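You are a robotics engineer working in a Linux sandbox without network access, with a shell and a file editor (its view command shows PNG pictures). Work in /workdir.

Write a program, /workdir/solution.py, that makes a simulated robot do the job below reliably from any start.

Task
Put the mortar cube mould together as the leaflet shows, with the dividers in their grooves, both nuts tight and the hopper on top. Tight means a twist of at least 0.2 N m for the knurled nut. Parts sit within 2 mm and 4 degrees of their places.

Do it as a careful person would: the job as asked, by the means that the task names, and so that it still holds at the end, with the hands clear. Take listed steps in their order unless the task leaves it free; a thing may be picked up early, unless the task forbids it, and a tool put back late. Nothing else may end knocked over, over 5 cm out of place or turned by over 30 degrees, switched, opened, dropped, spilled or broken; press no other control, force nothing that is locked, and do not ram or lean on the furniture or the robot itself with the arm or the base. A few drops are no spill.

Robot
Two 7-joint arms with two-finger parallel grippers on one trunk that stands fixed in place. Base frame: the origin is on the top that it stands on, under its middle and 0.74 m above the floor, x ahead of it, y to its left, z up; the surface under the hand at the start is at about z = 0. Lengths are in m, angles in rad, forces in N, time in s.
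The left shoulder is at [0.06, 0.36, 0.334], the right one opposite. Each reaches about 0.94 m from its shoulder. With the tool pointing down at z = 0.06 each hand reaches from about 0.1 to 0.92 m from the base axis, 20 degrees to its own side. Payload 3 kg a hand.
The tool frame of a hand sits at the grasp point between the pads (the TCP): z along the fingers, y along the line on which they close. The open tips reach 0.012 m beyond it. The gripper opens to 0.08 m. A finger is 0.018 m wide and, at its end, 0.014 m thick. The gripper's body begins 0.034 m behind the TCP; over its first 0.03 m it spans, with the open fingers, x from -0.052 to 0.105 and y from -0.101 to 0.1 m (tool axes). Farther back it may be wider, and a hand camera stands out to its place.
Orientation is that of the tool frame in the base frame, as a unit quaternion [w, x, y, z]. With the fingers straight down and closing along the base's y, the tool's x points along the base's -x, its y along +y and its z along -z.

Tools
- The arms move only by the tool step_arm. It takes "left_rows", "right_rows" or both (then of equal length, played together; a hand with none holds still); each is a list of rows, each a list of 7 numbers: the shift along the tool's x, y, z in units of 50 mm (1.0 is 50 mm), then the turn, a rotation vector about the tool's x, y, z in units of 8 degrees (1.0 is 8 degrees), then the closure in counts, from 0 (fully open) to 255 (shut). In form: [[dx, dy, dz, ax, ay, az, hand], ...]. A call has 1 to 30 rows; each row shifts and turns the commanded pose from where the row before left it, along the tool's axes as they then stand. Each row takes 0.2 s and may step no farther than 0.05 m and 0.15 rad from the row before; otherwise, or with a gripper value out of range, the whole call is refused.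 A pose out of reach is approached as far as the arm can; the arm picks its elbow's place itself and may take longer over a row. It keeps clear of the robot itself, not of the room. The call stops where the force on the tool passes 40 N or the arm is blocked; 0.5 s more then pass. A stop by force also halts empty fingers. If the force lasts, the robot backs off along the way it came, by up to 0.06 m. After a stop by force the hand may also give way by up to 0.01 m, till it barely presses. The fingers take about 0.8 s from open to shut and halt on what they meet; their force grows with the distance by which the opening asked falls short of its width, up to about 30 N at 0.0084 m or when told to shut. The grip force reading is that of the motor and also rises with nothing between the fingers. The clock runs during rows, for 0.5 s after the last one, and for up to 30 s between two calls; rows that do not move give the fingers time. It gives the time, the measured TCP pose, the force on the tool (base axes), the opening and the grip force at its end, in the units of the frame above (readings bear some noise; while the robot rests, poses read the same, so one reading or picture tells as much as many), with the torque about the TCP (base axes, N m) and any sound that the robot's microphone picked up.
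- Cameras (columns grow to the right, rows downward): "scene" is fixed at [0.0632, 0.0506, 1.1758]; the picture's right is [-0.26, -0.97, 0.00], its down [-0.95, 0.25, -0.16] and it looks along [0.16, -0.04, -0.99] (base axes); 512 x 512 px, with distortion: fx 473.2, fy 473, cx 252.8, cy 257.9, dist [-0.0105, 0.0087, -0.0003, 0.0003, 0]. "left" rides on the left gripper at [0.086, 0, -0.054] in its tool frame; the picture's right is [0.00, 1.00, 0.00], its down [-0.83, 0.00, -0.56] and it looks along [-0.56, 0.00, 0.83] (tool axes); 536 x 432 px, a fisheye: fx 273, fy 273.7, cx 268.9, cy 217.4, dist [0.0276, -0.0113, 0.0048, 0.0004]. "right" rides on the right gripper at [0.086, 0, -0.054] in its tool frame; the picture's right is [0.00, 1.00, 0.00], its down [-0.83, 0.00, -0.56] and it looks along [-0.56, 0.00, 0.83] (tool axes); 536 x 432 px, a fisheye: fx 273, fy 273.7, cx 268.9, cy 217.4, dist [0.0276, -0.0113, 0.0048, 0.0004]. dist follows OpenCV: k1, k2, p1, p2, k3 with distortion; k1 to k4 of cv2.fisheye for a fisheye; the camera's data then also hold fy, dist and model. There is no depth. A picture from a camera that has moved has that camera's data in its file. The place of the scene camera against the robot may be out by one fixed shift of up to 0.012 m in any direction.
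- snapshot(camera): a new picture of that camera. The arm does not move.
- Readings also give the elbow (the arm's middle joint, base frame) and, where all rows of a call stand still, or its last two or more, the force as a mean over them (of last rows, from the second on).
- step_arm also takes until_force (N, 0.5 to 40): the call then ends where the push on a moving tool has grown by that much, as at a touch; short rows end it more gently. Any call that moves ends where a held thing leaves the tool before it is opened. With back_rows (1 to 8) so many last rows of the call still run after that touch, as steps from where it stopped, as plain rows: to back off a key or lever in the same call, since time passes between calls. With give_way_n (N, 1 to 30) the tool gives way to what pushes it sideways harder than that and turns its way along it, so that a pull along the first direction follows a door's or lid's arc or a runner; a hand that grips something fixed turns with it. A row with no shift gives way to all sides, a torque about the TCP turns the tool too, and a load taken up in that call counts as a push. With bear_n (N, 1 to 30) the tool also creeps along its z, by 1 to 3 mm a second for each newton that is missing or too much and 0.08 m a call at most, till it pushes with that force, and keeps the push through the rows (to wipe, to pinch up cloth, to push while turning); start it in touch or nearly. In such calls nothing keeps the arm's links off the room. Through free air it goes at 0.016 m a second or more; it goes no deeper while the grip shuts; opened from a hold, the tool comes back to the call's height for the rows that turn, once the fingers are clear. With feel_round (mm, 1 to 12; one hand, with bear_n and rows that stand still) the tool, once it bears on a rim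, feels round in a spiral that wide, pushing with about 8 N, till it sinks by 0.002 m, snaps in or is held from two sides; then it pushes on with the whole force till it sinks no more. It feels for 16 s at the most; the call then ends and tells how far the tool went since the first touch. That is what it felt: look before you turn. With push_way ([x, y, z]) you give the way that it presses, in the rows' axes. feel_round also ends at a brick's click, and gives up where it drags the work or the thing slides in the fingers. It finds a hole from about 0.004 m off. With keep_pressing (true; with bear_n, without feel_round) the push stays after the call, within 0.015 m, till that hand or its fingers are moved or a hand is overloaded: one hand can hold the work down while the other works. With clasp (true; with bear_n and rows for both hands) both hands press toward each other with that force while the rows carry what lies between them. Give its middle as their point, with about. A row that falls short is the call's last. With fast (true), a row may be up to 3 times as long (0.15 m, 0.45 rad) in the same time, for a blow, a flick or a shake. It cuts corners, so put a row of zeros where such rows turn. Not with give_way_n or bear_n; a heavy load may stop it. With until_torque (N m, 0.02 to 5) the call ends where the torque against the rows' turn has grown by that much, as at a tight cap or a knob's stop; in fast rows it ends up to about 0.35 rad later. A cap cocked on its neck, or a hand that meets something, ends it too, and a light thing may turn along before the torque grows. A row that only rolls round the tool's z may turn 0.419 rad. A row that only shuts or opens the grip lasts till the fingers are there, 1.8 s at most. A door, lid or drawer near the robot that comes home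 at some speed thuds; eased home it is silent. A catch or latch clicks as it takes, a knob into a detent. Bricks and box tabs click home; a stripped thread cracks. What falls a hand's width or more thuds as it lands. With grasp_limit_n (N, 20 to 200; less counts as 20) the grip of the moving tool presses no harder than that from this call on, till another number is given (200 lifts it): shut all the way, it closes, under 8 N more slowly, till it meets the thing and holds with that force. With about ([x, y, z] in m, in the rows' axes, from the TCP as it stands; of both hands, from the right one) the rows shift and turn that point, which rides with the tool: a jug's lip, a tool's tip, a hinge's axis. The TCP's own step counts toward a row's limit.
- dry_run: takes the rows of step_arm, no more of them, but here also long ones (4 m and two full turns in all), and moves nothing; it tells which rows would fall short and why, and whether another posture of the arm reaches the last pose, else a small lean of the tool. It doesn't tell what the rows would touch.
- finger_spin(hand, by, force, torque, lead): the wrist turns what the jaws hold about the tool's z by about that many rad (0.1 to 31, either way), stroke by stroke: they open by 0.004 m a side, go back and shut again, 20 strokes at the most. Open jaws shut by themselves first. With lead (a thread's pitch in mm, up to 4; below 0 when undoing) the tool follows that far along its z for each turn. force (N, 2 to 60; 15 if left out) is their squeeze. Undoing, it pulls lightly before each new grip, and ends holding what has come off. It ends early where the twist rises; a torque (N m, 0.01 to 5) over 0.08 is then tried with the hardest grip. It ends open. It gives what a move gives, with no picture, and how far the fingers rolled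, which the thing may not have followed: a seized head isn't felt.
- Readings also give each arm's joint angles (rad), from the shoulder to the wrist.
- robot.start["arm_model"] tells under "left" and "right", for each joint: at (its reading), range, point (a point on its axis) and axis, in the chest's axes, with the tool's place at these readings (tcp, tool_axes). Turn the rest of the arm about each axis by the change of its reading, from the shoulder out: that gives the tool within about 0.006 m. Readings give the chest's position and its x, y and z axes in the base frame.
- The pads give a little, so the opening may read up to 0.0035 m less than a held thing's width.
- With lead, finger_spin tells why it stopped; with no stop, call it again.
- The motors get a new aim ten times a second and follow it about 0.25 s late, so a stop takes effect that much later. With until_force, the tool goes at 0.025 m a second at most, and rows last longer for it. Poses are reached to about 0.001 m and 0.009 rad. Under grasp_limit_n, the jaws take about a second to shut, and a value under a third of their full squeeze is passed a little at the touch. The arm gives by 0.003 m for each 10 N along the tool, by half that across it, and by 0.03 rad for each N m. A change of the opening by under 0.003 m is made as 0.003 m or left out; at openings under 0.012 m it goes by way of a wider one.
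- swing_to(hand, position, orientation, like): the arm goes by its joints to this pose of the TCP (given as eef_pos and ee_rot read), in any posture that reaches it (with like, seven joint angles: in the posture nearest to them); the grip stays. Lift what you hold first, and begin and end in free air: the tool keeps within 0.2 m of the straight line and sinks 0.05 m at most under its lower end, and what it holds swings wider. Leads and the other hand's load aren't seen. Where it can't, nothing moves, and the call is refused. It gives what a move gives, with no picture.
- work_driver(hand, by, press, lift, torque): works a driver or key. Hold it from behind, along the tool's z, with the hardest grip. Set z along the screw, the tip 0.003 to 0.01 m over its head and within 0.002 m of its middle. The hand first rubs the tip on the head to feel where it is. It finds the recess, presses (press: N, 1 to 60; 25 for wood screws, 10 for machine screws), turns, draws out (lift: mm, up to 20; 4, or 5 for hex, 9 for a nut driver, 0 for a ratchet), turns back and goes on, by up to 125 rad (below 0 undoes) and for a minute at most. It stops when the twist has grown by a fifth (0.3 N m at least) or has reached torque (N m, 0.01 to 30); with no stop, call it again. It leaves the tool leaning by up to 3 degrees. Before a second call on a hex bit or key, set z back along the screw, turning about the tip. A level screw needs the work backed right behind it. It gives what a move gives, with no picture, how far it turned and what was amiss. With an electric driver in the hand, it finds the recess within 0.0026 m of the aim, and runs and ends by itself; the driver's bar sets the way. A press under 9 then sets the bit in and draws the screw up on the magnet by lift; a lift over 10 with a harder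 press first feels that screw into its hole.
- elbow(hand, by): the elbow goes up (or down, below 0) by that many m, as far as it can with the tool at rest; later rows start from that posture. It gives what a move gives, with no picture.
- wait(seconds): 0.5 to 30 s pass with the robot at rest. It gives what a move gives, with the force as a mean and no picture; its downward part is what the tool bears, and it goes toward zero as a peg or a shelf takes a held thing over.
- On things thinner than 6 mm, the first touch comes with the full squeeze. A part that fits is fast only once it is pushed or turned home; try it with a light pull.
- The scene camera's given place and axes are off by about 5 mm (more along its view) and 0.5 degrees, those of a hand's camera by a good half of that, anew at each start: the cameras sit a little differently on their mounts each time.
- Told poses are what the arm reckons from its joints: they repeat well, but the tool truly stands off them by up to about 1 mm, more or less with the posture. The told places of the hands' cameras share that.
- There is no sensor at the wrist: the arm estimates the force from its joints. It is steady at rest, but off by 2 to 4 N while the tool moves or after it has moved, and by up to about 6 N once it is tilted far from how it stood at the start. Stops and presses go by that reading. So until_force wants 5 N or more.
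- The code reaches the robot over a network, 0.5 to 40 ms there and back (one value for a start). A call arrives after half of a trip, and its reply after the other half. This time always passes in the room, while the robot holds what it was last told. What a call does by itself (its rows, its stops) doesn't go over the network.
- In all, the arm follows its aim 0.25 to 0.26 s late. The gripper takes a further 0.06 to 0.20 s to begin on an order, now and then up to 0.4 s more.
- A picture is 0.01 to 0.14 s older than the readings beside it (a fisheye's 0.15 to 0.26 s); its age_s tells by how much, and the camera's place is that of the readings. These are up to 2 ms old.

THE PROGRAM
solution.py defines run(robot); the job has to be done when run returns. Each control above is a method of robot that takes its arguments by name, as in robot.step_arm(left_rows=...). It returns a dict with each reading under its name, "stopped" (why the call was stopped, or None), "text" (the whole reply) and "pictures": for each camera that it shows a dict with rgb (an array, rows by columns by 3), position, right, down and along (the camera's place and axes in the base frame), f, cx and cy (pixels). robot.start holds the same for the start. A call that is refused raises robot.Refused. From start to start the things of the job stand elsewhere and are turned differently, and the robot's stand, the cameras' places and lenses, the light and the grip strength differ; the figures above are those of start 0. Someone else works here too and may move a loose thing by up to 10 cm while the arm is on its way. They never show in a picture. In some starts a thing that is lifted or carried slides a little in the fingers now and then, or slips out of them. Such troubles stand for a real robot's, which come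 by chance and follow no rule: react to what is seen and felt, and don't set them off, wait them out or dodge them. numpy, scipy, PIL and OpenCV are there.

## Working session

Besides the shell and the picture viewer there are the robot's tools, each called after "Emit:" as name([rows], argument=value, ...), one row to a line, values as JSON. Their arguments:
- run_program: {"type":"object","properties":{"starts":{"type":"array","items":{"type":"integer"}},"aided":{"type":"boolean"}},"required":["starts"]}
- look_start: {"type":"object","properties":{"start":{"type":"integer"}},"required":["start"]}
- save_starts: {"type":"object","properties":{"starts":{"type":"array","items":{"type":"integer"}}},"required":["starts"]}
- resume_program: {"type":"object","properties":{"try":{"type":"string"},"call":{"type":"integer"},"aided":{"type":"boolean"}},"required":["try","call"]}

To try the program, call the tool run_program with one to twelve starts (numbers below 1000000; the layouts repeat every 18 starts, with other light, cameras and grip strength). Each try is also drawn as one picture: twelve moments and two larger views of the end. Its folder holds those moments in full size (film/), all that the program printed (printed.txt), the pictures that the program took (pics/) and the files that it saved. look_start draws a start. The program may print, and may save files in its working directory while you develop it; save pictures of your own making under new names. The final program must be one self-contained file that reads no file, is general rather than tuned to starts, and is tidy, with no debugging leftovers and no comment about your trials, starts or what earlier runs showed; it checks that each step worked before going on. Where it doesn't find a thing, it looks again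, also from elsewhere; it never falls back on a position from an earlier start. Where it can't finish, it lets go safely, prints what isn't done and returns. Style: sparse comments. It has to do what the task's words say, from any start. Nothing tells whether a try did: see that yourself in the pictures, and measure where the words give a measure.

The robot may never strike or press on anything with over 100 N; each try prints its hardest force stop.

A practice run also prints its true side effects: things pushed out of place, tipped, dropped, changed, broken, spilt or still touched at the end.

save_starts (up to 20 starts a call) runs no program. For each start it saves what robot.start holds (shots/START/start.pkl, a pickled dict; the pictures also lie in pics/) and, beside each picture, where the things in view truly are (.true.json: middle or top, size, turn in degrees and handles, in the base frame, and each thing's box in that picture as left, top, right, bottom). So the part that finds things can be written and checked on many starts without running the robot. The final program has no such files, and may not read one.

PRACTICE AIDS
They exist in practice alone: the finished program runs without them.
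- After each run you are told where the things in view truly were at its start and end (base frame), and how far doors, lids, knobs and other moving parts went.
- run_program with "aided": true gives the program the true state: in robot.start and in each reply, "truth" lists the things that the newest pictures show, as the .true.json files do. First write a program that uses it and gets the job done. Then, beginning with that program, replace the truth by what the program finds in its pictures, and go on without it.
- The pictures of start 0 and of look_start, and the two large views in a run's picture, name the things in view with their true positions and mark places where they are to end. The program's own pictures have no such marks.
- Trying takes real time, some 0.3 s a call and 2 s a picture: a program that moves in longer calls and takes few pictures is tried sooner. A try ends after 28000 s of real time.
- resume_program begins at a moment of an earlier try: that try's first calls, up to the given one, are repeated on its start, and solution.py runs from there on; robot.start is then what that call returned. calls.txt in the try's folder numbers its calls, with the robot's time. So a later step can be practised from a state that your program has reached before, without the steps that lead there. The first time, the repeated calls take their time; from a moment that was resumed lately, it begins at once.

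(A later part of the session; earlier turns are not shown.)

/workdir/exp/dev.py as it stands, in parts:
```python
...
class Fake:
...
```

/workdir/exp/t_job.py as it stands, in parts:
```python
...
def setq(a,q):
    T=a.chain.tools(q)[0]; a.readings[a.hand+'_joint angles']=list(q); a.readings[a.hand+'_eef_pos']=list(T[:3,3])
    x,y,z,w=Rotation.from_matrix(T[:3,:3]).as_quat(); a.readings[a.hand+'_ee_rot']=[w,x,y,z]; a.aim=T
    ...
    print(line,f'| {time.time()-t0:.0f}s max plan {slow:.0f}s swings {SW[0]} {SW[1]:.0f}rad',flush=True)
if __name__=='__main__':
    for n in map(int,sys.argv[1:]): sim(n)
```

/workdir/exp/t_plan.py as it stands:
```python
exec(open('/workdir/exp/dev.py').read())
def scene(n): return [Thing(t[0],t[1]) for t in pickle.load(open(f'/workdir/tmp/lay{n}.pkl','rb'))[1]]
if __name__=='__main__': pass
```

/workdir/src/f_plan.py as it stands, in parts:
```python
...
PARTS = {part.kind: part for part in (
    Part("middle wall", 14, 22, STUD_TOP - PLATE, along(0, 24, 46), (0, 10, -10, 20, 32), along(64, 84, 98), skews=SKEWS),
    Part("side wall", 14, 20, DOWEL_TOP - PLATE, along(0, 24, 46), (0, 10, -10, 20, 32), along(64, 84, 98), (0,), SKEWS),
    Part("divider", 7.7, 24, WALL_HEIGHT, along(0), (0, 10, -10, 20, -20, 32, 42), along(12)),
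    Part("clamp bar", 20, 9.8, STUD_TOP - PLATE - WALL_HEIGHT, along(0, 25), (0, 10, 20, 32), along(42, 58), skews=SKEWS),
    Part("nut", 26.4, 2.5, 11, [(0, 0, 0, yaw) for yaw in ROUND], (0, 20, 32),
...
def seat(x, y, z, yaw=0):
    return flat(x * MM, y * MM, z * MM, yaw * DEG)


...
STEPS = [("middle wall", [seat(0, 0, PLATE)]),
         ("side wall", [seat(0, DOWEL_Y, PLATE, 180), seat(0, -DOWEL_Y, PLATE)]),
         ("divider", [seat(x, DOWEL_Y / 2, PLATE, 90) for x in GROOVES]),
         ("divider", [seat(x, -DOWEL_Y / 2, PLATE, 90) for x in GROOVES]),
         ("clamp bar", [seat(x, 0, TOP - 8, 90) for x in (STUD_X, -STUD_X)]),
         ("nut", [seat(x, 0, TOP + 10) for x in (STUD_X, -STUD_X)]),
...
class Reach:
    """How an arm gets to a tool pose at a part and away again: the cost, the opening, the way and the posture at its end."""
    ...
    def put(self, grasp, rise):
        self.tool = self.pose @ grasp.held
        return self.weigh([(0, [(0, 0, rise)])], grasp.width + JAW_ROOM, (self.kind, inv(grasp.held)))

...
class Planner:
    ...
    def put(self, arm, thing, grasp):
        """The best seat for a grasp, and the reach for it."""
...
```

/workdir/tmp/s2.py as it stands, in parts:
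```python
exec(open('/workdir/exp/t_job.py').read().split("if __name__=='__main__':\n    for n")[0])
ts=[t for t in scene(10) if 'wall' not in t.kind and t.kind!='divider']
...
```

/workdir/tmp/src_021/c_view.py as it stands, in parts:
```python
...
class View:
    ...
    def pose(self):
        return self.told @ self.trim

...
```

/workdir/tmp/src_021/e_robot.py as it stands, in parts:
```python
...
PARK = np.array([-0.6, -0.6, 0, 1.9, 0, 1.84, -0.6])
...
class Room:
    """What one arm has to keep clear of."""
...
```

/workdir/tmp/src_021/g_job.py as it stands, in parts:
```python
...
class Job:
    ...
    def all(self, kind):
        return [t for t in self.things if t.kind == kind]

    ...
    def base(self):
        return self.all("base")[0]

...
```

```bash
cd /workdir && show(){ awk -v a="$2" -v b="$3" '$0~a{f=1} f{print} $0~b{exit}' runs/021_start$1/log.txt | grep -E '^#|touch|stopped' | cut -c1-150; }; echo 42a; show 42 'c319 plan' 'c368 TROUBLE' | tail -22; echo 42b; show 42 'c380 plan' 'c425 TROUBLE' | tail -14;  echo 42c; show 42 'c437 plan' 'c466 plan' | tail -9; echo 47; show 47 'c216 plan' 'c262 TROUBLE' | tail -14; echo 19;  show 19 'c219 plan' 'c266 TROUBLE' | tail -14; echo 42w; show 42 'c59 plan' 'c106 TROUBLE' | tail -14
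```

```text
42a
c347 493s step_arm l n=4 until_force=7 p=[339.0 16.9 92.8] F=[0.0 -1.2 2.0] Tz=0.06 w=0.0078 | stopped in row 4 (left hand): touch
# feel divider [2.8 -0.1 -1.7][-0.0 0.4 0.1] 0.87
# sight [0.83 3983.77] [328.4 91.6 -0.1][-0.4 -0.1 -100.3] seat off [-0.1 0.1 0.0][-0.0 -0.0 -0.2]
# part in seat frame [-0.2 -0.1 43.1][0.1 -0.4 0.2]
c351 496s step_arm l n=4 until_force=7 p=[339.9 16.2 92.8] F=[-0.1 -1.0 2.0] Tz=0.28 w=0.0078 | stopped in row 4 (left hand): touch
# feel divider [2.9 0.0 -1.8][-0.0 0.5 0.1] 1.00
# sight [0.83 3764.64] [328.3 91.6 0.1][-0.3 -0.1 -100.3] seat off [-0.2 0.1 0.0][-0.0 -0.0 -0.3]
# part in seat frame [-1.0 -0.0 42.8][-0.3 0.4 -0.2]
c355 499s step_arm l n=4 until_force=7 p=[338.8 17.4 92.5] F=[0.0 -1.2 2.6] Tz=0.0 w=0.0078 | stopped in row 4 (left hand): touch
# feel divider [3.2 -0.2 -1.8][-0.1 0.3 0.1] 0.78
# sight [0.82 3756.32] [328.3 91.6 0.1][-0.3 -0.0 -100.3] seat off [-0.2 0.0 0.0][-0.0 -0.0 -0.2]
# part in seat frame [-0.4 0.2 42.5][0.0 0.2 0.3]
c359 503s step_arm l n=4 until_force=7 p=[338.4 16.3 92.4] F=[-0.1 0.0 0.1] Tz=-0.02 w=0.0078 | stopped in row 4 (left hand): touch
# feel divider [3.0 0.2 -1.8][-0.0 0.4 0.2] 0.99
# sight [0.84 3972.57] [328.1 91.5 -0.1][-0.4 -0.1 -100.3] seat off [-0.1 0.1 0.0][0.0 -0.0 -0.2]
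# part in seat frame [-0.3 0.1 42.8][0.3 -0.4 -0.3]
c363 505s step_arm l n=4 until_force=7 p=[338.7 16.9 92.5] F=[-0.6 0.6 1.1] Tz=0.05 w=0.0078 | stopped in row 3 (left hand): touch
# feel divider [3.0 -0.1 -1.8][-0.0 0.4 0.1] 0.87
# sight [0.82 3963.24] [328.3 91.6 0.1][-0.3 -0.1 -100.3] seat off [-0.1 0.0 0.0][0.0 -0.0 -0.2]
# part in seat frame [-0.3 -0.2 42.7][-0.1 -0.1 0.2]
c367 509s step_arm l n=4 until_force=7 p=[339.2 16.9 92.3] F=[-0.5 -0.1 1.0] Tz=-0.01 w=0.0078 | stopped in row 4 (left hand): touch
## c368 TROUBLE Trouble('the divider does not go in')
42b
c412 556s step_arm l n=4 until_force=7 p=[339.7 16.5 90.8] F=[0.0 0.2 2.3] Tz=0.18 w=0.0078 | stopped in row 4 (left hand): touch
# feel divider [2.1 -0.1 -1.6][-0.1 0.4 0.3] 0.68
# sight [0.79 3714.47] [328.4 91.8 0.1][-0.4 -0.0 -100.3] seat off [0.0 -0.0 0.0][0.0 0.0 -0.1]
# part in seat frame [0.2 -0.6 42.5][-0.0 -0.2 -0.5]
c416 559s step_arm l n=4 until_force=7 p=[340.7 17.3 90.4] F=[0.8 -1.7 1.8] Tz=0.04 w=0.0078 | stopped in row 4 (left hand): touch
# feel divider [2.0 -0.3 -1.8][-0.1 0.4 0.4] 0.78
# sight [0.81 3784.12] [328.3 91.9 0.0][-0.4 -0.0 -100.3] seat off [0.0 -0.0 0.0][-0.0 0.0 -0.2]
# part in seat frame [0.7 0.6 43.1][0.3 0.2 0.2]
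c420 562s step_arm l n=4 until_force=7 p=[340.0 16.4 90.5] F=[0.6 -0.5 2.0] Tz=0.18 w=0.0078 | stopped in row 4 (left hand): touch
# feel divider [2.3 -0.0 -1.7][-0.0 0.4 0.4] 0.78
# sight [0.82 3794.81] [328.3 91.8 -0.0][-0.4 -0.1 -100.3] seat off [0.0 -0.0 0.0][-0.0 -0.0 -0.2]
# part in seat frame [0.2 0.6 42.6][-0.1 -0.4 0.0]
c424 565s step_arm l n=4 until_force=7 p=[340.3 16.2 90.3] F=[-0.7 -0.5 2.8] Tz=0.05 w=0.0078 | stopped in row 4 (left hand): touch
## c425 TROUBLE Trouble('the divider does not go in')
42c
# feel divider [0.2 0.2 -0.0][0.0 -0.2 -0.0] 0.91
# sight [0.89 4335.54] [327.9 91.6 0.4][-0.1 -0.1 -100.3] seat off [0.0 0.0 0.0][0.0 0.0 0.0]
# part in seat frame [-0.6 0.1 49.9][-0.4 -0.2 -0.1]
# feel divider [0.1 0.3 -0.0][0.1 -0.0 -0.1] 0.99
# sight [0.83 4343.37] [328.0 91.7 0.2][-0.1 -0.2 -100.4] seat off [0.0 0.0 0.0][-0.0 0.0 0.1]
# part in seat frame [0.2 -0.5 43.3][-0.3 0.0 -0.1]
# sight [0.87 4645.76] [327.7 91.5 0.2][-0.1 -0.1 -100.4] seat off [0.0 0.0 0.0][0.0 0.0 0.0]
## seated divider  [-0.4 0.1 -0.0][0.0 -0.1 0.1] [0.90 176.97]
## c466 plan divider right 3.7 from [233 375] grasp [0 0] pitch -20 skew 0 seat [-72 -27] cpu 6
47
c249 366s step_arm r n=4 until_force=7 p=[455.8 -54.6 95.3] F=[1.0 1.7 -0.6] Tz=-0.22 w=0.0076 | stopped in row 4 (right hand): touch
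# feel divider [2.7 0.4 2.2][-0.2 0.8 0.1] 0.88
# sight [0.80 4171.63] [427.3 -76.2 0.6][-0.1 0.3 -97.5] seat off [0.2 -0.2 0.0][-0.0 -0.0 -0.2]
# part in seat frame [1.2 0.3 42.8][0.3 -0.2 -0.4]
c253 369s step_arm r n=4 until_force=7 p=[455.1 -55.2 94.9] F=[1.1 2.1 -0.8] Tz=-0.16 w=0.0076 | stopped in row 4 (right hand): touch
# feel divider [2.3 0.7 2.1][-0.2 0.9 0.1] 0.98
# sight [0.78 4188.15] [427.3 -76.5 0.8][-0.1 0.3 -97.4] seat off [0.2 -0.1 0.0][-0.0 -0.0 -0.3]
# part in seat frame [1.2 -0.3 42.5][-0.2 -0.0 0.2]
c257 372s step_arm r n=4 until_force=7 p=[454.1 -54.7 94.9] F=[1.8 1.1 -0.4] Tz=-0.06 w=0.0076 | stopped in row 4 (right hand): touch
# feel divider [1.6 0.4 2.0][-0.3 1.1 0.0] 0.71
# sight [0.70 4149.49] [427.3 -76.2 0.8][-0.1 0.3 -97.5] seat off [0.2 -0.1 0.0][0.0 -0.0 -0.2]
# part in seat frame [0.6 -0.2 42.8][-0.1 0.1 0.2]
c261 375s step_arm r n=4 until_force=7 p=[456.2 -55.5 94.7] F=[0.8 1.3 -0.6] Tz=-0.12 w=0.0076 | stopped in row 4 (right hand): touch
## c262 TROUBLE Trouble('the divider does not go in')
19
c252 359s step_arm r n=4 until_force=7 p=[316.2 72.7 92.6] F=[-1.3 -0.2 -2.7] Tz=0.16 w=0.0078 | stopped in row 3 (right hand): touch
# feel divider [0.9 0.0 -0.1][-0.3 -0.7 0.3] 0.89
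# sight [0.79 3687.50] [348.6 3.1 -0.2][-0.2 -0.2 95.0] seat off [0.0 -0.1 0.0][0.0 -0.0 -0.2]
# part in seat frame [0.3 -0.6 43.0][0.2 -0.1 -0.3]
c257 365s step_arm r n=11 until_force=12 p=[315.5 72.9 52.8] F=[-0.3 -0.6 -1.4] Tz=0.2 w=0.0078 | stopped in row 11 (right hand): touch
# feel divider [0.8 0.0 -0.2][-0.3 -0.7 0.3] 0.89
# sight [0.81 3734.61] [348.9 3.1 0.1][-0.2 -0.4 95.1] seat off [0.1 -0.1 0.0][0.0 0.0 -0.1]
# part in seat frame [1.0 -0.8 42.8][-0.3 -0.1 -0.2]
c261 368s step_arm r n=4 until_force=7 p=[317.0 72.0 92.7] F=[-0.9 0.3 -1.4] Tz=0.07 w=0.0078 | stopped in row 4 (right hand): touch
# feel divider [0.7 0.2 -0.3][-0.2 -0.8 0.4] 0.98
# sight [0.81 3682.92] [348.8 3.4 0.0][-0.2 -0.3 95.0] seat off [0.1 -0.1 0.0][-0.0 0.0 -0.2]
# part in seat frame [0.2 0.3 42.6][0.2 0.3 0.4]
c265 372s step_arm r n=4 until_force=7 p=[315.7 72.4 92.0] F=[0.3 1.0 -3.3] Tz=0.15 w=0.0078 | stopped in row 4 (right hand): touch
## c266 TROUBLE Trouble('the divider does not go in')
42w
c93 128s step_arm r n=4 until_force=7 p=[336.8 138.9 111.4] F=[0.7 -0.1 -0.4] Tz=-0.05 w=0.0141 | stopped in row 4 (right hand): touch
# feel middle wall [-0.2 0.1 -0.4][0.2 -0.1 -0.0] 1.00
# sight [0.67 1234.55] [328.3 93.9 0.3][0.0 0.0 -100.5] seat off [0.0 0.0 0.0][0.0 0.0 0.0]
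# part in seat frame [-0.1 -0.4 64.4][-0.1 -0.2 0.0]
c97 131s step_arm r n=4 until_force=7 p=[336.5 138.6 111.1] F=[0.4 1.1 -0.3] Tz=0.11 w=0.0141 | stopped in row 4 (right hand): touch
# feel middle wall [-0.4 -0.0 -0.4][0.2 -0.3 -0.0] 0.92
# sight [0.64 1227.70] [328.1 93.9 0.5][0.0 0.0 -100.5] seat off [0.0 0.0 0.0][0.0 0.0 0.0]
# part in seat frame [0.8 0.2 64.1][0.0 -0.2 -0.0]
c101 134s step_arm r n=4 until_force=7 p=[336.5 140.2 111.7] F=[-0.1 0.5 -1.5] Tz=-0.13 w=0.0141 | stopped in row 4 (right hand): touch
# feel middle wall [-0.2 -0.1 -0.4][0.2 -0.1 -0.0] 0.98
# sight [0.87 1228.70] [328.0 94.2 0.5][0.0 0.0 -100.5] seat off [0.0 0.0 0.0][0.0 0.0 0.0]
# part in seat frame [0.5 -0.8 63.7][-0.1 -0.5 -0.0]
c105 137s step_arm r n=4 until_force=7 p=[336.5 138.5 111.2] F=[0.2 0.8 -1.5] Tz=0.02 w=0.0141 | stopped in row 4 (right hand): touch
## c106 TROUBLE Trouble('the middle wall does not go in')
```

```bash
cd /workdir && awk '/^c61[6-9] /{f=1} f{print} /^c640 /{exit}' runs/021_start53/log.txt | cut -c1-200; for s in 38 42 43 47 19 53 26 45 14 33; do grep 'stroke 0.6' runs/021_start$s/log.txt | awk '{printf "%s ",$5}'; echo; done
```

```text
c616 863s step_arm l n=11 until_torque=0.9 p=[427.3 -257.3 82.5] F=[-1.6 4.5 5.2] Tz=0.09 w=0.0256
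c617 864s step_arm l n=1  p=[427.2 -257.2 82.4] F=[1.1 -0.1 1.6] Tz=0.07 w=0.0416
# stroke 2.1 twist 0.02
c618 866s step_arm l n=8 until_force=10 p=[428.1 -257.2 82.6] F=[-2.3 -2.4 1.8] Tz=0.09 w=0.0416
c619 867s step_arm l n=1  p=[428.2 -257.3 82.8] F=[0.5 -5.2 2.2] Tz=0.05 w=0.0258
c620 870s step_arm l n=11 until_torque=0.9 p=[427.1 -257.5 82.4] F=[-5.1 -0.2 3.2] Tz=0.16 w=0.0256
c621 872s step_arm l n=1  p=[427.2 -257.3 82.2] F=[-1.3 -0.3 0.9] Tz=0.16 w=0.0416
# stroke 2.1 twist 0.00
c622 872s wait l n=0 seconds=0.5 p=[427.1 -257.4 82.4] F=[-1.6 -0.4 0.9] Tz=0.14 w=0.0416
snap s152 left
# sight [0.85 4269.10] [409.2 -161.6 -1.0][-0.1 0.0 -79.1] seat off [0.0 0.0 0.0][0.0 0.0 0.0]
# level 65.3 [0.57 337.28]
c624 877s step_arm l n=16 until_force=10 p=[427.2 -258.7 82.4] F=[1.1 -0.4 1.1] Tz=0.08 w=0.0416 | left hand out of reach, approached as far as the arm can: row 14 (row 14: joint 7 at its end (1 is at
# stroke 0.6 twist Trouble('the left hand did not get through: it fell short')
## c624 tighten Trouble('the left hand did not get through: it fell short') cpu 2
## c624 TROUBLE Trouble('the left hand did not get through: it fell short')
c625 878s step_arm l n=2  p=[427.9 -257.7 127.4] F=[0.3 -2.6 2.6] Tz=-0.02 w=0.0416
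c626 881s swing_to l n=0  p=[441.7 -203.3 84.5] F=[-1.3 -1.1 0.7] Tz=-0.02 w=0.0416 J=[1.36 0.90 -0.52 1.44 0.49 1.13 1.48] dq=0.03
c627 883s swing_to l n=0  p=[427.7 -257.7 126.5] F=[0.2 -1.4 -0.4] Tz=-0.08 w=0.0416 J=[1.13 0.77 -0.13 1.48 0.12 0.91 1.16] dq=0.01
c628 884s wait l n=0 seconds=0.5 p=[427.8 -257.3 126.1] F=[0.1 -1.3 -0.7] Tz=-0.1 w=0.0416
snap s153 left
# sight [0.76 4531.39] [409.4 -160.7 -0.4][0.0 -0.0 -79.3] seat off [0.0 0.0 0.0][0.0 0.0 0.0]
# level 65.1 [0.69 257.93]
c630 886s step_arm l n=2 until_force=10 p=[428.2 -256.8 83.2] F=[0.6 0.3 1.6] Tz=0.26 w=0.0416
c631 887s wait l n=0 seconds=0.5 p=[428.1 -256.8 83.3] F=[0.7 0.4 1.4] Tz=0.29 w=0.0416
snap s154 left
# sight [0.68 4787.12] [409.3 -160.9 -0.2][-0.2 -0.0 -79.4] seat off [0.0 0.0 0.0][0.0 0.0 0.0]
# level 65.4 [0.74 336.76]
c633 890s step_arm l n=10 until_force=10 p=[427.8 -256.9 83.5] F=[-1.5 -0.2 -0.2] Tz=0.12 w=0.0416 | left hand out of reach, approached as far as the arm can: row 5 (row 5: joint 7 at its end (1 is at
# stroke 0.6 twist Trouble('the left hand did not get through: it fell short')
## c633 tighten Trouble('the left hand did not get through: it fell short') cpu 2
## c633 TROUBLE Trouble('the left hand did not get through: it fell short')
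c634 892s step_arm l n=2  p=[427.3 -257.3 127.2] F=[1.3 -1.1 1.2] Tz=0.02 w=0.0416
c635 896s swing_to l n=0  p=[578.2 -119.9 393.6] F=[-0.6 -0.1 1.5] Tz=-0.1 w=0.0416 J=[1.27 0.60 -0.93 1.35 0.97 1.49 1.36] dq=0.07
c636 899s swing_to l n=0  p=[556.9 179.3 747.4] F=[-3.0 -0.9 0.8] Tz=0.05 w=0.0416 J=[0.84 -0.10 -0.70 1.29 0.69 1.63 0.62] dq=0.07
c637 901s swing_to l n=0  p=[487.7 416.7 680.1] F=[0.7 -0.8 1.1] Tz=-0.18 w=0.0416 J=[0.12 -0.35 -0.35 1.59 0.35 1.74 0.01] dq=0.01
c638 903s swing_to l n=0  p=[328.8 543.2 616.4] F=[-1.0 0.0 2.0] Tz=-0.01 w=0.0416 J=[-0.57 -0.60 -0.02 1.90 -0.01 1.84 -0.58] dq=0.03
c639 905s swing_to r n=0  p=[501.2 -430.0 360.8] F=[1.4 -0.3 0.6] Tz=-0.23 w=0.0287 J=[-0.17 -0.33 0.01 2.34 -0.01 1.13 -0.25] dq=0.01
c640 907s swing_to r n=0  p=[427.2 -257.4 126.4] F=[0.3 0.6 1.9] Tz=-0.1 w=0.0287 J=[0.18 -0.05 0.09 2.79 0.01 0.40 0.09] dq=0.04
0.31 0.35 
0.42 0.22 0.37 
0.41 0.08 0.47 
0.50 0.60 
0.20 0.26 0.37 0.05 0.16 0.28 
-0.01 Trouble('the Trouble('the 0.00 0.48 0.11 0.09 0.42 
0.30 0.10 0.31 
0.02 0.17 0.38 0.16 0.21 0.29 
0.49 0.08 0.28 
0.46 0.18 0.40 
```

```bash
cd /workdir && grep -il crack runs/*/log.txt runs/*/printed.txt runs/*/calls.txt 2>/dev/null | head; grep -h 'stroke 0.6' runs/*/log.txt | awk '{print $5}' | sort -n | tail -12 | tr '\n' ' '; echo; grep -B9 'stroke 0.6' runs/021_start19/log.txt | grep -E 'until_torque|stroke|w=0.04' | cut -c1-130 | head -50; ls runs/021_start19 | grep -v pkl; cat runs/021_start19/printed.txt; grep -n 'def feel' -A26 src/c_view*.py
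```

```text
0.41 0.42 0.42 0.43 0.46 0.47 0.48 0.49 0.50 0.54 0.54 0.60 
c624 878s step_arm l n=4 until_force=10 p=[355.9 -92.7 81.5] F=[-1.8 -0.4 -1.3] Tz=0.3 w=0.0423
c625 879s step_arm l n=1 until_force=10 p=[355.2 -94.7 83.2] F=[-1.4 0.2 -0.1] Tz=0.24 w=0.0423
c627 881s step_arm l n=2 until_torque=0.9 p=[356.7 -94.3 83.1] F=[-2.7 2.6 0.7] Tz=0.13 w=0.0264
c628 882s step_arm l n=2 until_torque=0.9 p=[356.8 -94.7 83.1] F=[-2.0 1.7 0.8] Tz=0.33 w=0.0258
c629 883s step_arm l n=2 until_torque=0.9 p=[356.7 -94.5 83.2] F=[-2.0 0.4 0.7] Tz=0.42 w=0.0261
c630 884s step_arm l n=2 until_torque=0.9 p=[356.7 -94.6 83.2] F=[-3.0 0.9 0.7] Tz=0.34 w=0.0264
c631 885s step_arm l n=1  p=[356.8 -94.6 83.2] F=[-2.8 1.0 0.4] Tz=0.22 w=0.0423
# stroke 0.6 twist 0.20
c642 906s step_arm l n=4 until_force=10 p=[356.2 -94.2 82.2] F=[-2.3 -0.3 -0.1] Tz=0.11 w=0.0423
c644 908s step_arm l n=2 until_torque=0.9 p=[356.9 -94.6 82.2] F=[-2.7 0.8 -1.1] Tz=0.37 w=0.0264
c645 909s step_arm l n=2 until_torque=0.9 p=[356.9 -94.9 82.2] F=[-2.2 0.2 -1.6] Tz=0.2 w=0.0261
c646 910s step_arm l n=2 until_torque=0.9 p=[356.8 -94.7 82.2] F=[-3.3 -0.4 -1.6] Tz=0.41 w=0.0261
c647 911s step_arm l n=2 until_torque=0.9 p=[356.8 -94.6 82.2] F=[-2.8 -0.2 0.4] Tz=0.38 w=0.0264
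c648 912s step_arm l n=1  p=[356.8 -94.6 82.2] F=[-2.3 -0.2 0.3] Tz=0.15 w=0.0426
# stroke 0.6 twist 0.26
c655 925s step_arm l n=4 until_force=10 p=[356.5 -96.0 81.2] F=[-0.4 0.1 -0.3] Tz=0.17 w=0.0417
c656 925s step_arm l n=1 until_force=10 p=[355.6 -93.9 83.1] F=[-0.9 -0.2 -2.1] Tz=0.09 w=0.0417
c658 928s step_arm l n=2 until_torque=0.9 p=[356.3 -92.8 83.1] F=[0.5 0.8 0.0] Tz=0.33 w=0.0264
c659 929s step_arm l n=2 until_torque=0.9 p=[356.5 -92.5 83.1] F=[0.6 0.2 -0.5] Tz=0.24 w=0.0261
c660 930s step_arm l n=2 until_torque=0.9 p=[356.8 -92.5 83.2] F=[-0.6 3.2 -0.1] Tz=0.55 w=0.0258
c661 931s step_arm l n=2 until_torque=0.9 p=[357.1 -92.3 83.2] F=[0.9 1.2 -0.8] Tz=0.33 w=0.0264
c662 932s step_arm l n=1  p=[356.1 -92.6 83.2] F=[-0.9 0.1 -1.1] Tz=0.18 w=0.0423
# stroke 0.6 twist 0.37
c741 1064s step_arm r n=4 until_force=10 p=[340.2 101.5 83.1] F=[-1.1 -0.2 -1.7] Tz=0.27 w=0.0423
c743 1065s step_arm r n=2 until_torque=0.9 p=[339.6 100.9 82.4] F=[-3.2 -5.2 0.0] Tz=0.24 w=0.0258
c744 1066s step_arm r n=2 until_torque=0.9 p=[339.6 100.9 82.4] F=[-1.8 -4.9 -1.0] Tz=0.21 w=0.0258
c745 1067s step_arm r n=2 until_torque=0.9 p=[339.6 100.9 82.4] F=[-4.5 -4.1 0.1] Tz=0.22 w=0.0258
c746 1068s step_arm r n=2 until_torque=0.9 p=[339.5 100.8 82.4] F=[-0.9 -4.8 0.2] Tz=0.19 w=0.0258
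c747 1069s step_arm r n=1  p=[339.5 100.9 82.3] F=[0.9 0.2 -1.5] Tz=0.19 w=0.0417
# stroke 0.6 twist 0.05
c763 1100s step_arm r n=4 until_force=10 p=[340.2 102.0 82.6] F=[0.1 0.8 -3.0] Tz=0.24 w=0.042
c765 1102s step_arm r n=2 until_torque=0.9 p=[340.5 100.3 82.5] F=[-0.4 -4.4 -0.8] Tz=0.5 w=0.0258
c766 1102s step_arm r n=2 until_torque=0.9 p=[339.7 100.8 82.6] F=[-3.7 -4.9 0.5] Tz=0.43 w=0.0264
c767 1104s step_arm r n=2 until_torque=0.9 p=[339.4 101.1 82.6] F=[-4.8 -5.6 2.6] Tz=0.31 w=0.0264
c768 1104s step_arm r n=2 until_torque=0.9 p=[339.5 101.1 82.7] F=[-3.5 -2.8 1.5] Tz=0.36 w=0.0258
c769 1106s step_arm r n=1  p=[339.5 101.0 82.6] F=[-0.3 -0.6 -1.8] Tz=0.34 w=0.0417
# stroke 0.6 twist 0.16
c777 1119s step_arm r n=4 until_force=10 p=[340.1 100.8 82.5] F=[-1.0 0.0 -3.0] Tz=0.08 w=0.0417
c779 1122s step_arm r n=2 until_torque=0.9 p=[340.7 100.4 82.5] F=[-0.1 -3.4 -1.7] Tz=0.41 w=0.0258
c780 1123s step_arm r n=2 until_torque=0.9 p=[340.3 100.5 82.5] F=[-3.3 -3.0 0.1] Tz=0.51 w=0.0261
c781 1124s step_arm r n=2 until_torque=0.9 p=[339.6 100.6 82.8] F=[-3.1 -1.8 0.3] Tz=0.45 w=0.0264
c782 1125s step_arm r n=2 until_torque=0.9 p=[339.7 100.3 82.8] F=[1.3 -3.2 -1.2] Tz=0.18 w=0.0258
c783 1126s step_arm r n=1  p=[340.9 100.8 82.4] F=[0.0 -0.8 -1.2] Tz=0.23 w=0.0417
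# stroke 0.6 twist 0.28
calls.txt
film
film.png
log.txt
pics
printed.txt
solution.py
The mould is put together.
src/c_viewfind.py:223:def feel(view, thing, others):
src/c_viewfind.py-224-    """Finds how a held thing lies in the fingers, where it may have slid down or swung; returns the support."""
src/c_viewfind.py-225-    sigma = IN_HAND * (1, 1, 1, 6 if thing.kind == "hopper" else 1, 1, 1)
src/c_viewfind.py-226-    size = np.abs(thing.shape.bounds()).max()
src/c_viewfind.py-227-    slides = np.concatenate([np.outer(np.arange(1.5, 16, 0.3) * MM, np.r_[way, 0, 0, 0])
src/c_viewfind.py-228-                             for way in (unit(-view.tool[2, :3] * (1, 0, 1)), (0, 0, 1))])
src/c_viewfind.py-229-    wide = grid((4 * MM, 0.3 * MM), None, (4.5 * MM, 0.3 * MM), None, (3 * DEG, max(0.4 * DEG, 0.3 * MM / size)), None)
src/c_viewfind.py-230-    trials = [(thing.pose, None, 0), (thing.pose, wide * (0.8, 1, 0.5, 1, 0.4, 1), 0.1), (thing.pose, slides, 0.12)]
src/c_viewfind.py-231-    trials += [(frame((0, 0, slide * MM)) @ pitched(swing * DEG) @ thing.pose, wide, 0.32)
src/c_viewfind.py-232-               for swing in (2, -2, 6, -6, 11, -11, 17, -17, 24, -24) for slide in (2, 9)]
src/c_viewfind.py-233-    best = (-1, None, 0)
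src/c_viewfind.py-234-    for thing.pose, steps, doubt in trials:
src/c_viewfind.py-235-        if best[0] > 0.82 - doubt:
src/c_viewfind.py-236-            break
src/c_viewfind.py-237-        if steps is not None:
src/c_viewfind.py-238-            search([view], thing, others, steps, 50 if steps is slides else 26)
src/c_viewfind.py-239-        fit([view], [(thing, sigma)], others)
src/c_viewfind.py-240-        share = support([view], thing, others)[0]
src/c_viewfind.py-241-        best = max(best, (share - doubt, thing.pose, share), key=lambda trial: trial[0])
src/c_viewfind.py-242-    thing.pose = best[1]
src/c_viewfind.py-243-    return best[2]
```

```bash
cd /workdir && cat > tmp/att.py <<'E'
import glob,re,sys,collections
C=collections.defaultdict(collections.Counter)
for f in glob.glob(f'runs/{sys.argv[1]}_*/log.txt'):
    n=0;k=None
    for l in open(f):
        if ' plan ' in l: n=0
        if 'until_force=7' in l: n+=1
        if l.startswith('## seated'): C[l.split()[2]][n]+=1
        if 'does not go in' in l: C[l.split("the ")[1].split()[0]]['x']+=1
for k in C: print(k,sorted(C[k].items(),key=str))
E
python tmp/att.py 021; cat src/c_view.py | sed -n 36,243p
```

```text
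middle [('x', 1), (1, 12)]
side [(1, 24)]
divider [('x', 5), (1, 85), (2, 3), (3, 2), (6, 1)]
clamp [(1, 21)]
nut [(1, 14), (2, 3), (3, 2), (4, 1)]
hopper [(1, 10)]
    return np.concatenate([finger_boxes(opening), HAND])


class View:
    """A hand camera's picture, its fisheye lens and what of the robot is in the way."""

    def __init__(self, picture, arm, balls):
        self.rgb = np.asarray(picture["rgb"]).astype(np.float32)
        self.smooth = cv2.GaussianBlur(np.sqrt(self.rgb + 8) * 20, (0, 0), 0.6)
        self.focal = np.array([picture["f"], picture.get("fy", picture["f"])])
        self.centre = np.array([picture["cx"], picture["cy"]])
        self.dist = np.array(picture.get("dist", np.zeros(4)), float)
        u, _, vt = np.linalg.svd(np.array([picture["right"], picture["down"], picture["along"]]).T)
        self.told = frame(picture["position"], u @ vt)
        self.trim, self.bench, self.tool, self.opening = arm.trim, arm.bench, arm.pose, arm.opening
        self.tools = {arm: arm.pose, arm.other: arm.other.pose}
        self.free = self._free_pixels(balls)

    @property
    def pose(self):
        return self.told @ self.trim

    @property
    def eye(self):
        return self.pose[:3, 3]

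    def _free_pixels(self, balls):
        h, w = self.rgb.shape[:2]
        free = np.zeros((h, w), np.uint8)
        free[3:-3, 3:-3] = 1
        v, u = np.mgrid[:h, :w]
        free[np.hypot(u - w / 2, v - h / 2) > 0.535 * w] = 0
        sight = apply(inv(self.pose), balls[:, :3])
        for uv, z, d, r in zip(self.project(balls[:, :3]), sight[:, 2], np.linalg.norm(sight, axis=1), balls[:, 3]):
            if z > 0.15 * d and d > r:
                cv2.circle(free, (int(uv[0]), int(uv[1])), int(1.12 * self.focal[0] * np.arcsin(r / d)), 0, -1)
        return free

    def project(self, P):
        C, k = apply(inv(self.pose), P), self.dist
        r = np.hypot(C[..., 0], C[..., 1]) + 1e-12
        a = np.minimum(np.arctan2(r, C[..., 2]), 1.6)
        b = a * a
        xy = C[..., :2] * (a * (1 + b * (k[0] + b * (k[1] + b * (k[2] + b * k[3])))) / r)[..., None]
        return xy * self.focal + self.centre

    def shows(self, P, uv=None):
        """Which points fall on the picture with no part of the robot before them."""
        uv = self.project(P) if uv is None else uv
        h, w = self.free.shape
        u, v = np.clip(uv[:, 0], 0, w - 1).astype(int), np.clip(uv[:, 1], 0, h - 1).astype(int)
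        ok = self.free[v, u] > 0
        if ok.any():
            boxes = np.concatenate([finger_boxes(self.opening, 1.5), PALM])
            ok[ok] = ~hidden_by(boxes, self.tool, self.eye, P[ok], 0)
        return ok

    def sample(self, uv, image=None):
        image = self.smooth if image is None else image
        return cv2.remap(image, uv.astype(np.float32), None, cv2.INTER_CUBIC, borderMode=cv2.BORDER_REPLICATE)

    def place(self, thing):
        return self.tools[thing.hand] @ thing.pose if thing.hand else thing.pose


EDGE_FLOOR = 2.0


class Edges:
    """The edges of a thing that a view should show, and the picture's steps across them."""

    STEP = 0.5

    def __init__(self, view, thing, others=(), reach=4.0, crowd=2.5):
        self.view, self.thing = view, thing
        T, shape = view.place(thing), thing.shape
        local = shape.outline_from(apply(inv(T), view.eye))
        P = apply(T, local)
        uv = view.project(P)
        keep = np.flatnonzero(view.shows(P, uv))
        for other in [thing] + [o for o in others if o is not thing]:
            if len(keep):
                shrink = 0.25 * MM if other is thing else 0.1 * MM
                keep = keep[~hidden_by(other.shape.boxes, view.place(other), view.eye, P[keep], shrink)]
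        along = (view.project(P[keep] + shape.tangents[keep] @ T[:3, :3].T * 1e-4) - uv[keep]) * 1e4
        length = np.linalg.norm(along, axis=1) * shape.spacing * MM
        along = unit(along)
        normal = along[:, ::-1] * (1, -1)
        good = length > 0.25
        if len(keep) > 1 and crowd:
            i, j = cKDTree(uv[keep]).query_pairs(crowd + min(np.median(length), 6) / 2, output_type="ndarray").T
            gap = uv[keep][j] - uv[keep][i]
            ids = shape.edge_ids[keep]
            across = np.abs((gap * normal[i]).sum(1))
            close = (ids[i] != ids[j]) & (np.abs((along[i] * along[j]).sum(1)) > 0.9) & (across < crowd) & (across > 0.7)
            good[i[close]] = good[j[close]] = False
        self.index = keep[good]
        self.local, self.uv, self.normal = local[self.index], uv[self.index], normal[good]
        self.length = np.minimum(length[good], 4.0)
        self.leeway = np.clip(0.5 * MM * view.focal[0] / np.linalg.norm(P[self.index] - view.eye, axis=1), 1, 2)
        self.offsets = np.arange(-reach - 1, reach + 1.01, self.STEP)
        self.strength = np.zeros((len(self.index), len(self.offsets)))
        if len(self.index):
            across = self.uv[:, None] + self.offsets[None, :, None] * self.normal[:, None]
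            colour = sum(view.sample(across + s * along[good][:, None]) for s in (-1.2, 0, 1.2)) / 3
            slope = np.gradient(colour, self.STEP, axis=1)
            grey = slope.mean(2, keepdims=True)
            self.strength = np.sqrt(grey[..., 0] ** 2 + 3 * ((slope - grey) ** 2).mean(2))

    def __len__(self):
        return len(self.index)

    def jacobian(self):
        """Shift of each point across its edge, per step of the thing and of the camera."""
        view, T = self.view, self.view.place(self.thing)
        P = apply(T, self.local)
        grad = np.stack([((view.project(P + e * 1e-5) - self.uv) * self.normal).sum(1) for e in np.eye(3)], 1) * 1e5
        R = self.thing.pose[:3, :3]
        own, cam = grad @ T[:3, :3] @ R.T, grad @ view.pose[:3, :3]
        return (np.c_[own, np.cross(self.local @ R.T, own)],
                -np.c_[cam, np.cross(apply(inv(view.pose), P), cam)])

    def peaks(self, count=3):
        s = self.strength
        a, b, c = s[:, :-2], s[:, 1:-1], s[:, 2:]
        height = np.where((b > a) & (b >= c) & (b > EDGE_FLOOR), b, 0)
        best = np.argsort(-height, axis=1)[:, :count]
        at = self.offsets[1:-1] + self.STEP * 0.5 * (a - c) / np.minimum(a - 2 * b + c, -1e-6)
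        return np.take_along_axis(at, best, 1), np.take_along_axis(height, best, 1)

    def found(self):
        at, height = self.peaks()
        return ((np.abs(at) < self.leeway[:, None]) & (height > 1.3 * EDGE_FLOOR)).any(1)


def support(views, thing, others=()):
    """The share of a thing's edges that the views show in place, and their length in pixels.

    The edges that fix it along each axis on which it may have moved count apart, and the worst share is given."""
    edges = [e for e in (Edges(view, thing, others, 2.5) for view in views) if len(e)]
    if not edges:
        return 0.0, 0.0
    length, found = np.concatenate([e.length for e in edges]), np.concatenate([e.found() for e in edges])
    pull = unit(np.concatenate([e.jacobian()[0][:, :3] for e in edges]))
    weight = length[:, None] * (pull[:, ::2] if thing.hand else pull @ thing.pose[:3, :3]) ** 2
    return ((found @ weight + 8 * np.average(found, weights=length)) / (weight.sum(0) + 8)).min(), length.sum()


def search(views, thing, others, steps, reach):
    """Moves a thing by the one of the steps (six numbers each) that lays it on most edges."""
    score = np.zeros(len(steps))
    for view in views:
        e = Edges(view, thing, others, reach)
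        if not len(e):
            continue
        rows = np.arange(len(e))[::max(1, len(e) // 250)]
        s = e.strength[rows]
        s = s / (s + 6)
        s = s - cv2.blur(s, (13, 1))
        s = cv2.blur(s, (3, 1))
        s[:, [0, -1]] = 0
        at = (steps @ e.jacobian()[0][rows].T - e.offsets[0]) / e.STEP
        at = np.clip(np.rint(at), 0, len(e.offsets) - 1).astype(int)
        score += s[np.arange(len(rows)), at] @ e.length[rows] * len(e) / len(rows)
    size = np.linalg.norm(steps / (np.abs(steps).max(0) + 1e-9), axis=1)
    thing.step(steps[np.argmax(score * (1 - 0.03 * size ** 2) - 1e-6 * size)])


def grid(*axes):
    """All steps within (range, pitch) on each of six axes; None keeps an axis still."""
    lines = [np.arange(-round(a[0] / a[1]), round(a[0] / a[1]) + 1) * a[1] if a else [0.0] for a in axes]
    return np.stack(np.meshgrid(*lines, indexing="ij"), -1).reshape(-1, 6)


def fit(views, free, others=(), trim_sigma=None, widths=(2.5, 1.5, 1.0)):
    """Lays the edges of things on the pictures' edges; free lists (thing, six standard deviations).

    With trim_sigma, the mount of the views' camera is fitted as well. Returns the covariance."""
    sigma = np.concatenate([s for _, s in free] + [np.zeros(6) if trim_sigma is None else trim_sigma])
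    prior = 1 / np.maximum(sigma, 1e-9) ** 2
    scene = list(others) + [t for t, _ in free if t not in others]
    moved = np.zeros(len(sigma))
    H = np.diag(prior)
    for width in widths:
        rows = []
        for view, (k, (thing, _)) in itertools.product(views, enumerate(free)):
            e = Edges(view, thing, scene, 1.5 * width + 1)
            if len(e):
                J = np.zeros((len(e), len(sigma)))
                J[:, 6 * k:6 * k + 6], J[:, -6:] = e.jacobian()
                rows.append((J, *e.peaks(), e.length / 6))
        if not rows:
            break
        J, at, height, length = (np.concatenate(part) for part in zip(*rows))
        step = np.zeros(len(sigma))
        for scale in width * np.array([1, 1, 0.8, 0.8, 0.6, 0.6, 0.6]):
            miss = at - (J @ step)[:, None]
            weight = height / (height + 6) / (1 + (miss / scale) ** 2) ** 2
            pick = np.arange(len(J)), np.argmax(weight, axis=1)
            w = weight[pick] * length
            H = J.T @ (J * w[:, None]) + np.diag(prior)
            step = np.linalg.solve(H, J.T @ (w * at[pick]) - prior * moved)
        moved += step
        for k, (thing, _) in enumerate(free):
            thing.step(step[6 * k:6 * k + 6])
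        if trim_sigma is not None:
            views[0].trim[:] = views[0].trim @ nudge(step[-6:])
    return np.linalg.inv(H)
```

```bash
cd /workdir && export OMP_NUM_THREADS=1 && cat > tmp/s3.py <<'E'
exec(open('/workdir/exp/t_job.py').read().split("if __name__=='__main__':\n    for n")[0])
def worst(job):
    rooms=[Room(a,[job.base]+job.all('leaflet'),0,PARK) for a in job.arms]; out=[]
    for kind,seats in STEPS:
        for place in seats:
            b=np.inf
            for g in PARTS[kind].grasps:
                if g.cost+.3>b: break
                b=min(b,*(g.cost+Reach(r,kind,job.base.pose@place).put(g,PARTS[kind].mouth+.035).cost for r in rooms))
            out.append(b)
    return np.array(out)
job=Job(Fake(4)); job.things=scene(4); job.floor=0
for a in job.arms: setq(a,PARK)
for p in ((302,294,150),(315,271,140.6),(325,261,139),(322,255,132),(335,270,150),(330,260,160),(345,290,150),(340,240,130)):
    t0=time.time(); job.base.pose=seat(p[0],p[1],0,p[2]); print(p,worst(job).round(1),round(time.time()-t0),flush=True)
for n in range(18):
    job=Job(Fake(n)); job.things=scene(n); job.floor=0
    for a in job.arms: setq(a,PARK)
    t0=time.time(); print(n,worst(job).max().round(1),round(time.time()-t0),end='; ')
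E
python tmp/s3.py
```

```text
(302, 294, 150) [0.2 0.2 0.1 0.  0.  0.4 inf 0.  0.  0.5 3.1 inf 0.  2.8 0.  0.1] 2
(315, 271, 140.6) [0.  0.1 0.  0.  0.  0.1 inf 0.  0.  0.1 1.4 3.6 0.  1.9 0.  0. ] 2
(325, 261, 139) [0.  0.  0.  0.  0.  0.  1.2 0.  0.  0.1 0.7 2.2 0.  1.2 0.  0. ] 3
(322, 255, 132) [0.  0.  0.  0.  0.  0.1 1.  0.  0.  0.  0.5 1.6 0.  0.9 0.  0. ] 2
(335, 270, 150) [0.  0.  0.  0.  0.  0.  0.9 0.  0.  0.  0.7 3.4 0.  1.  0.  0. ] 2
(330, 260, 160) [0.  0.  0.  0.  0.  0.  0.5 0.  0.  0.1 0.9 inf 0.  0.9 0.  0. ] 2
(345, 290, 150) [0.  0.  0.  0.  0.  0.  0.9 0.  0.  0.  0.9 2.4 0.  1.1 0.  0. ] 2
(340, 240, 130) [0.  0.1 0.  0.  0.  0.1 0.2 0.  0.  0.  0.1 0.6 0.  0.6 0.  0. ] 2
0 0.0 1; 1 0.0 1; 2 0.0 1; 3 0.4 1; 4 inf 2; 5 0.1 1; 6 0.0 1; 7 0.0 1; 8 0.0 1; 9 0.1 1; 10 0.0 1; 11 0.0 1; 12 0.1 1; 13 0.0 1; 14 0.0 1; 15 0.0 1; 16 0.0 1; 17 0.0 1; 
```

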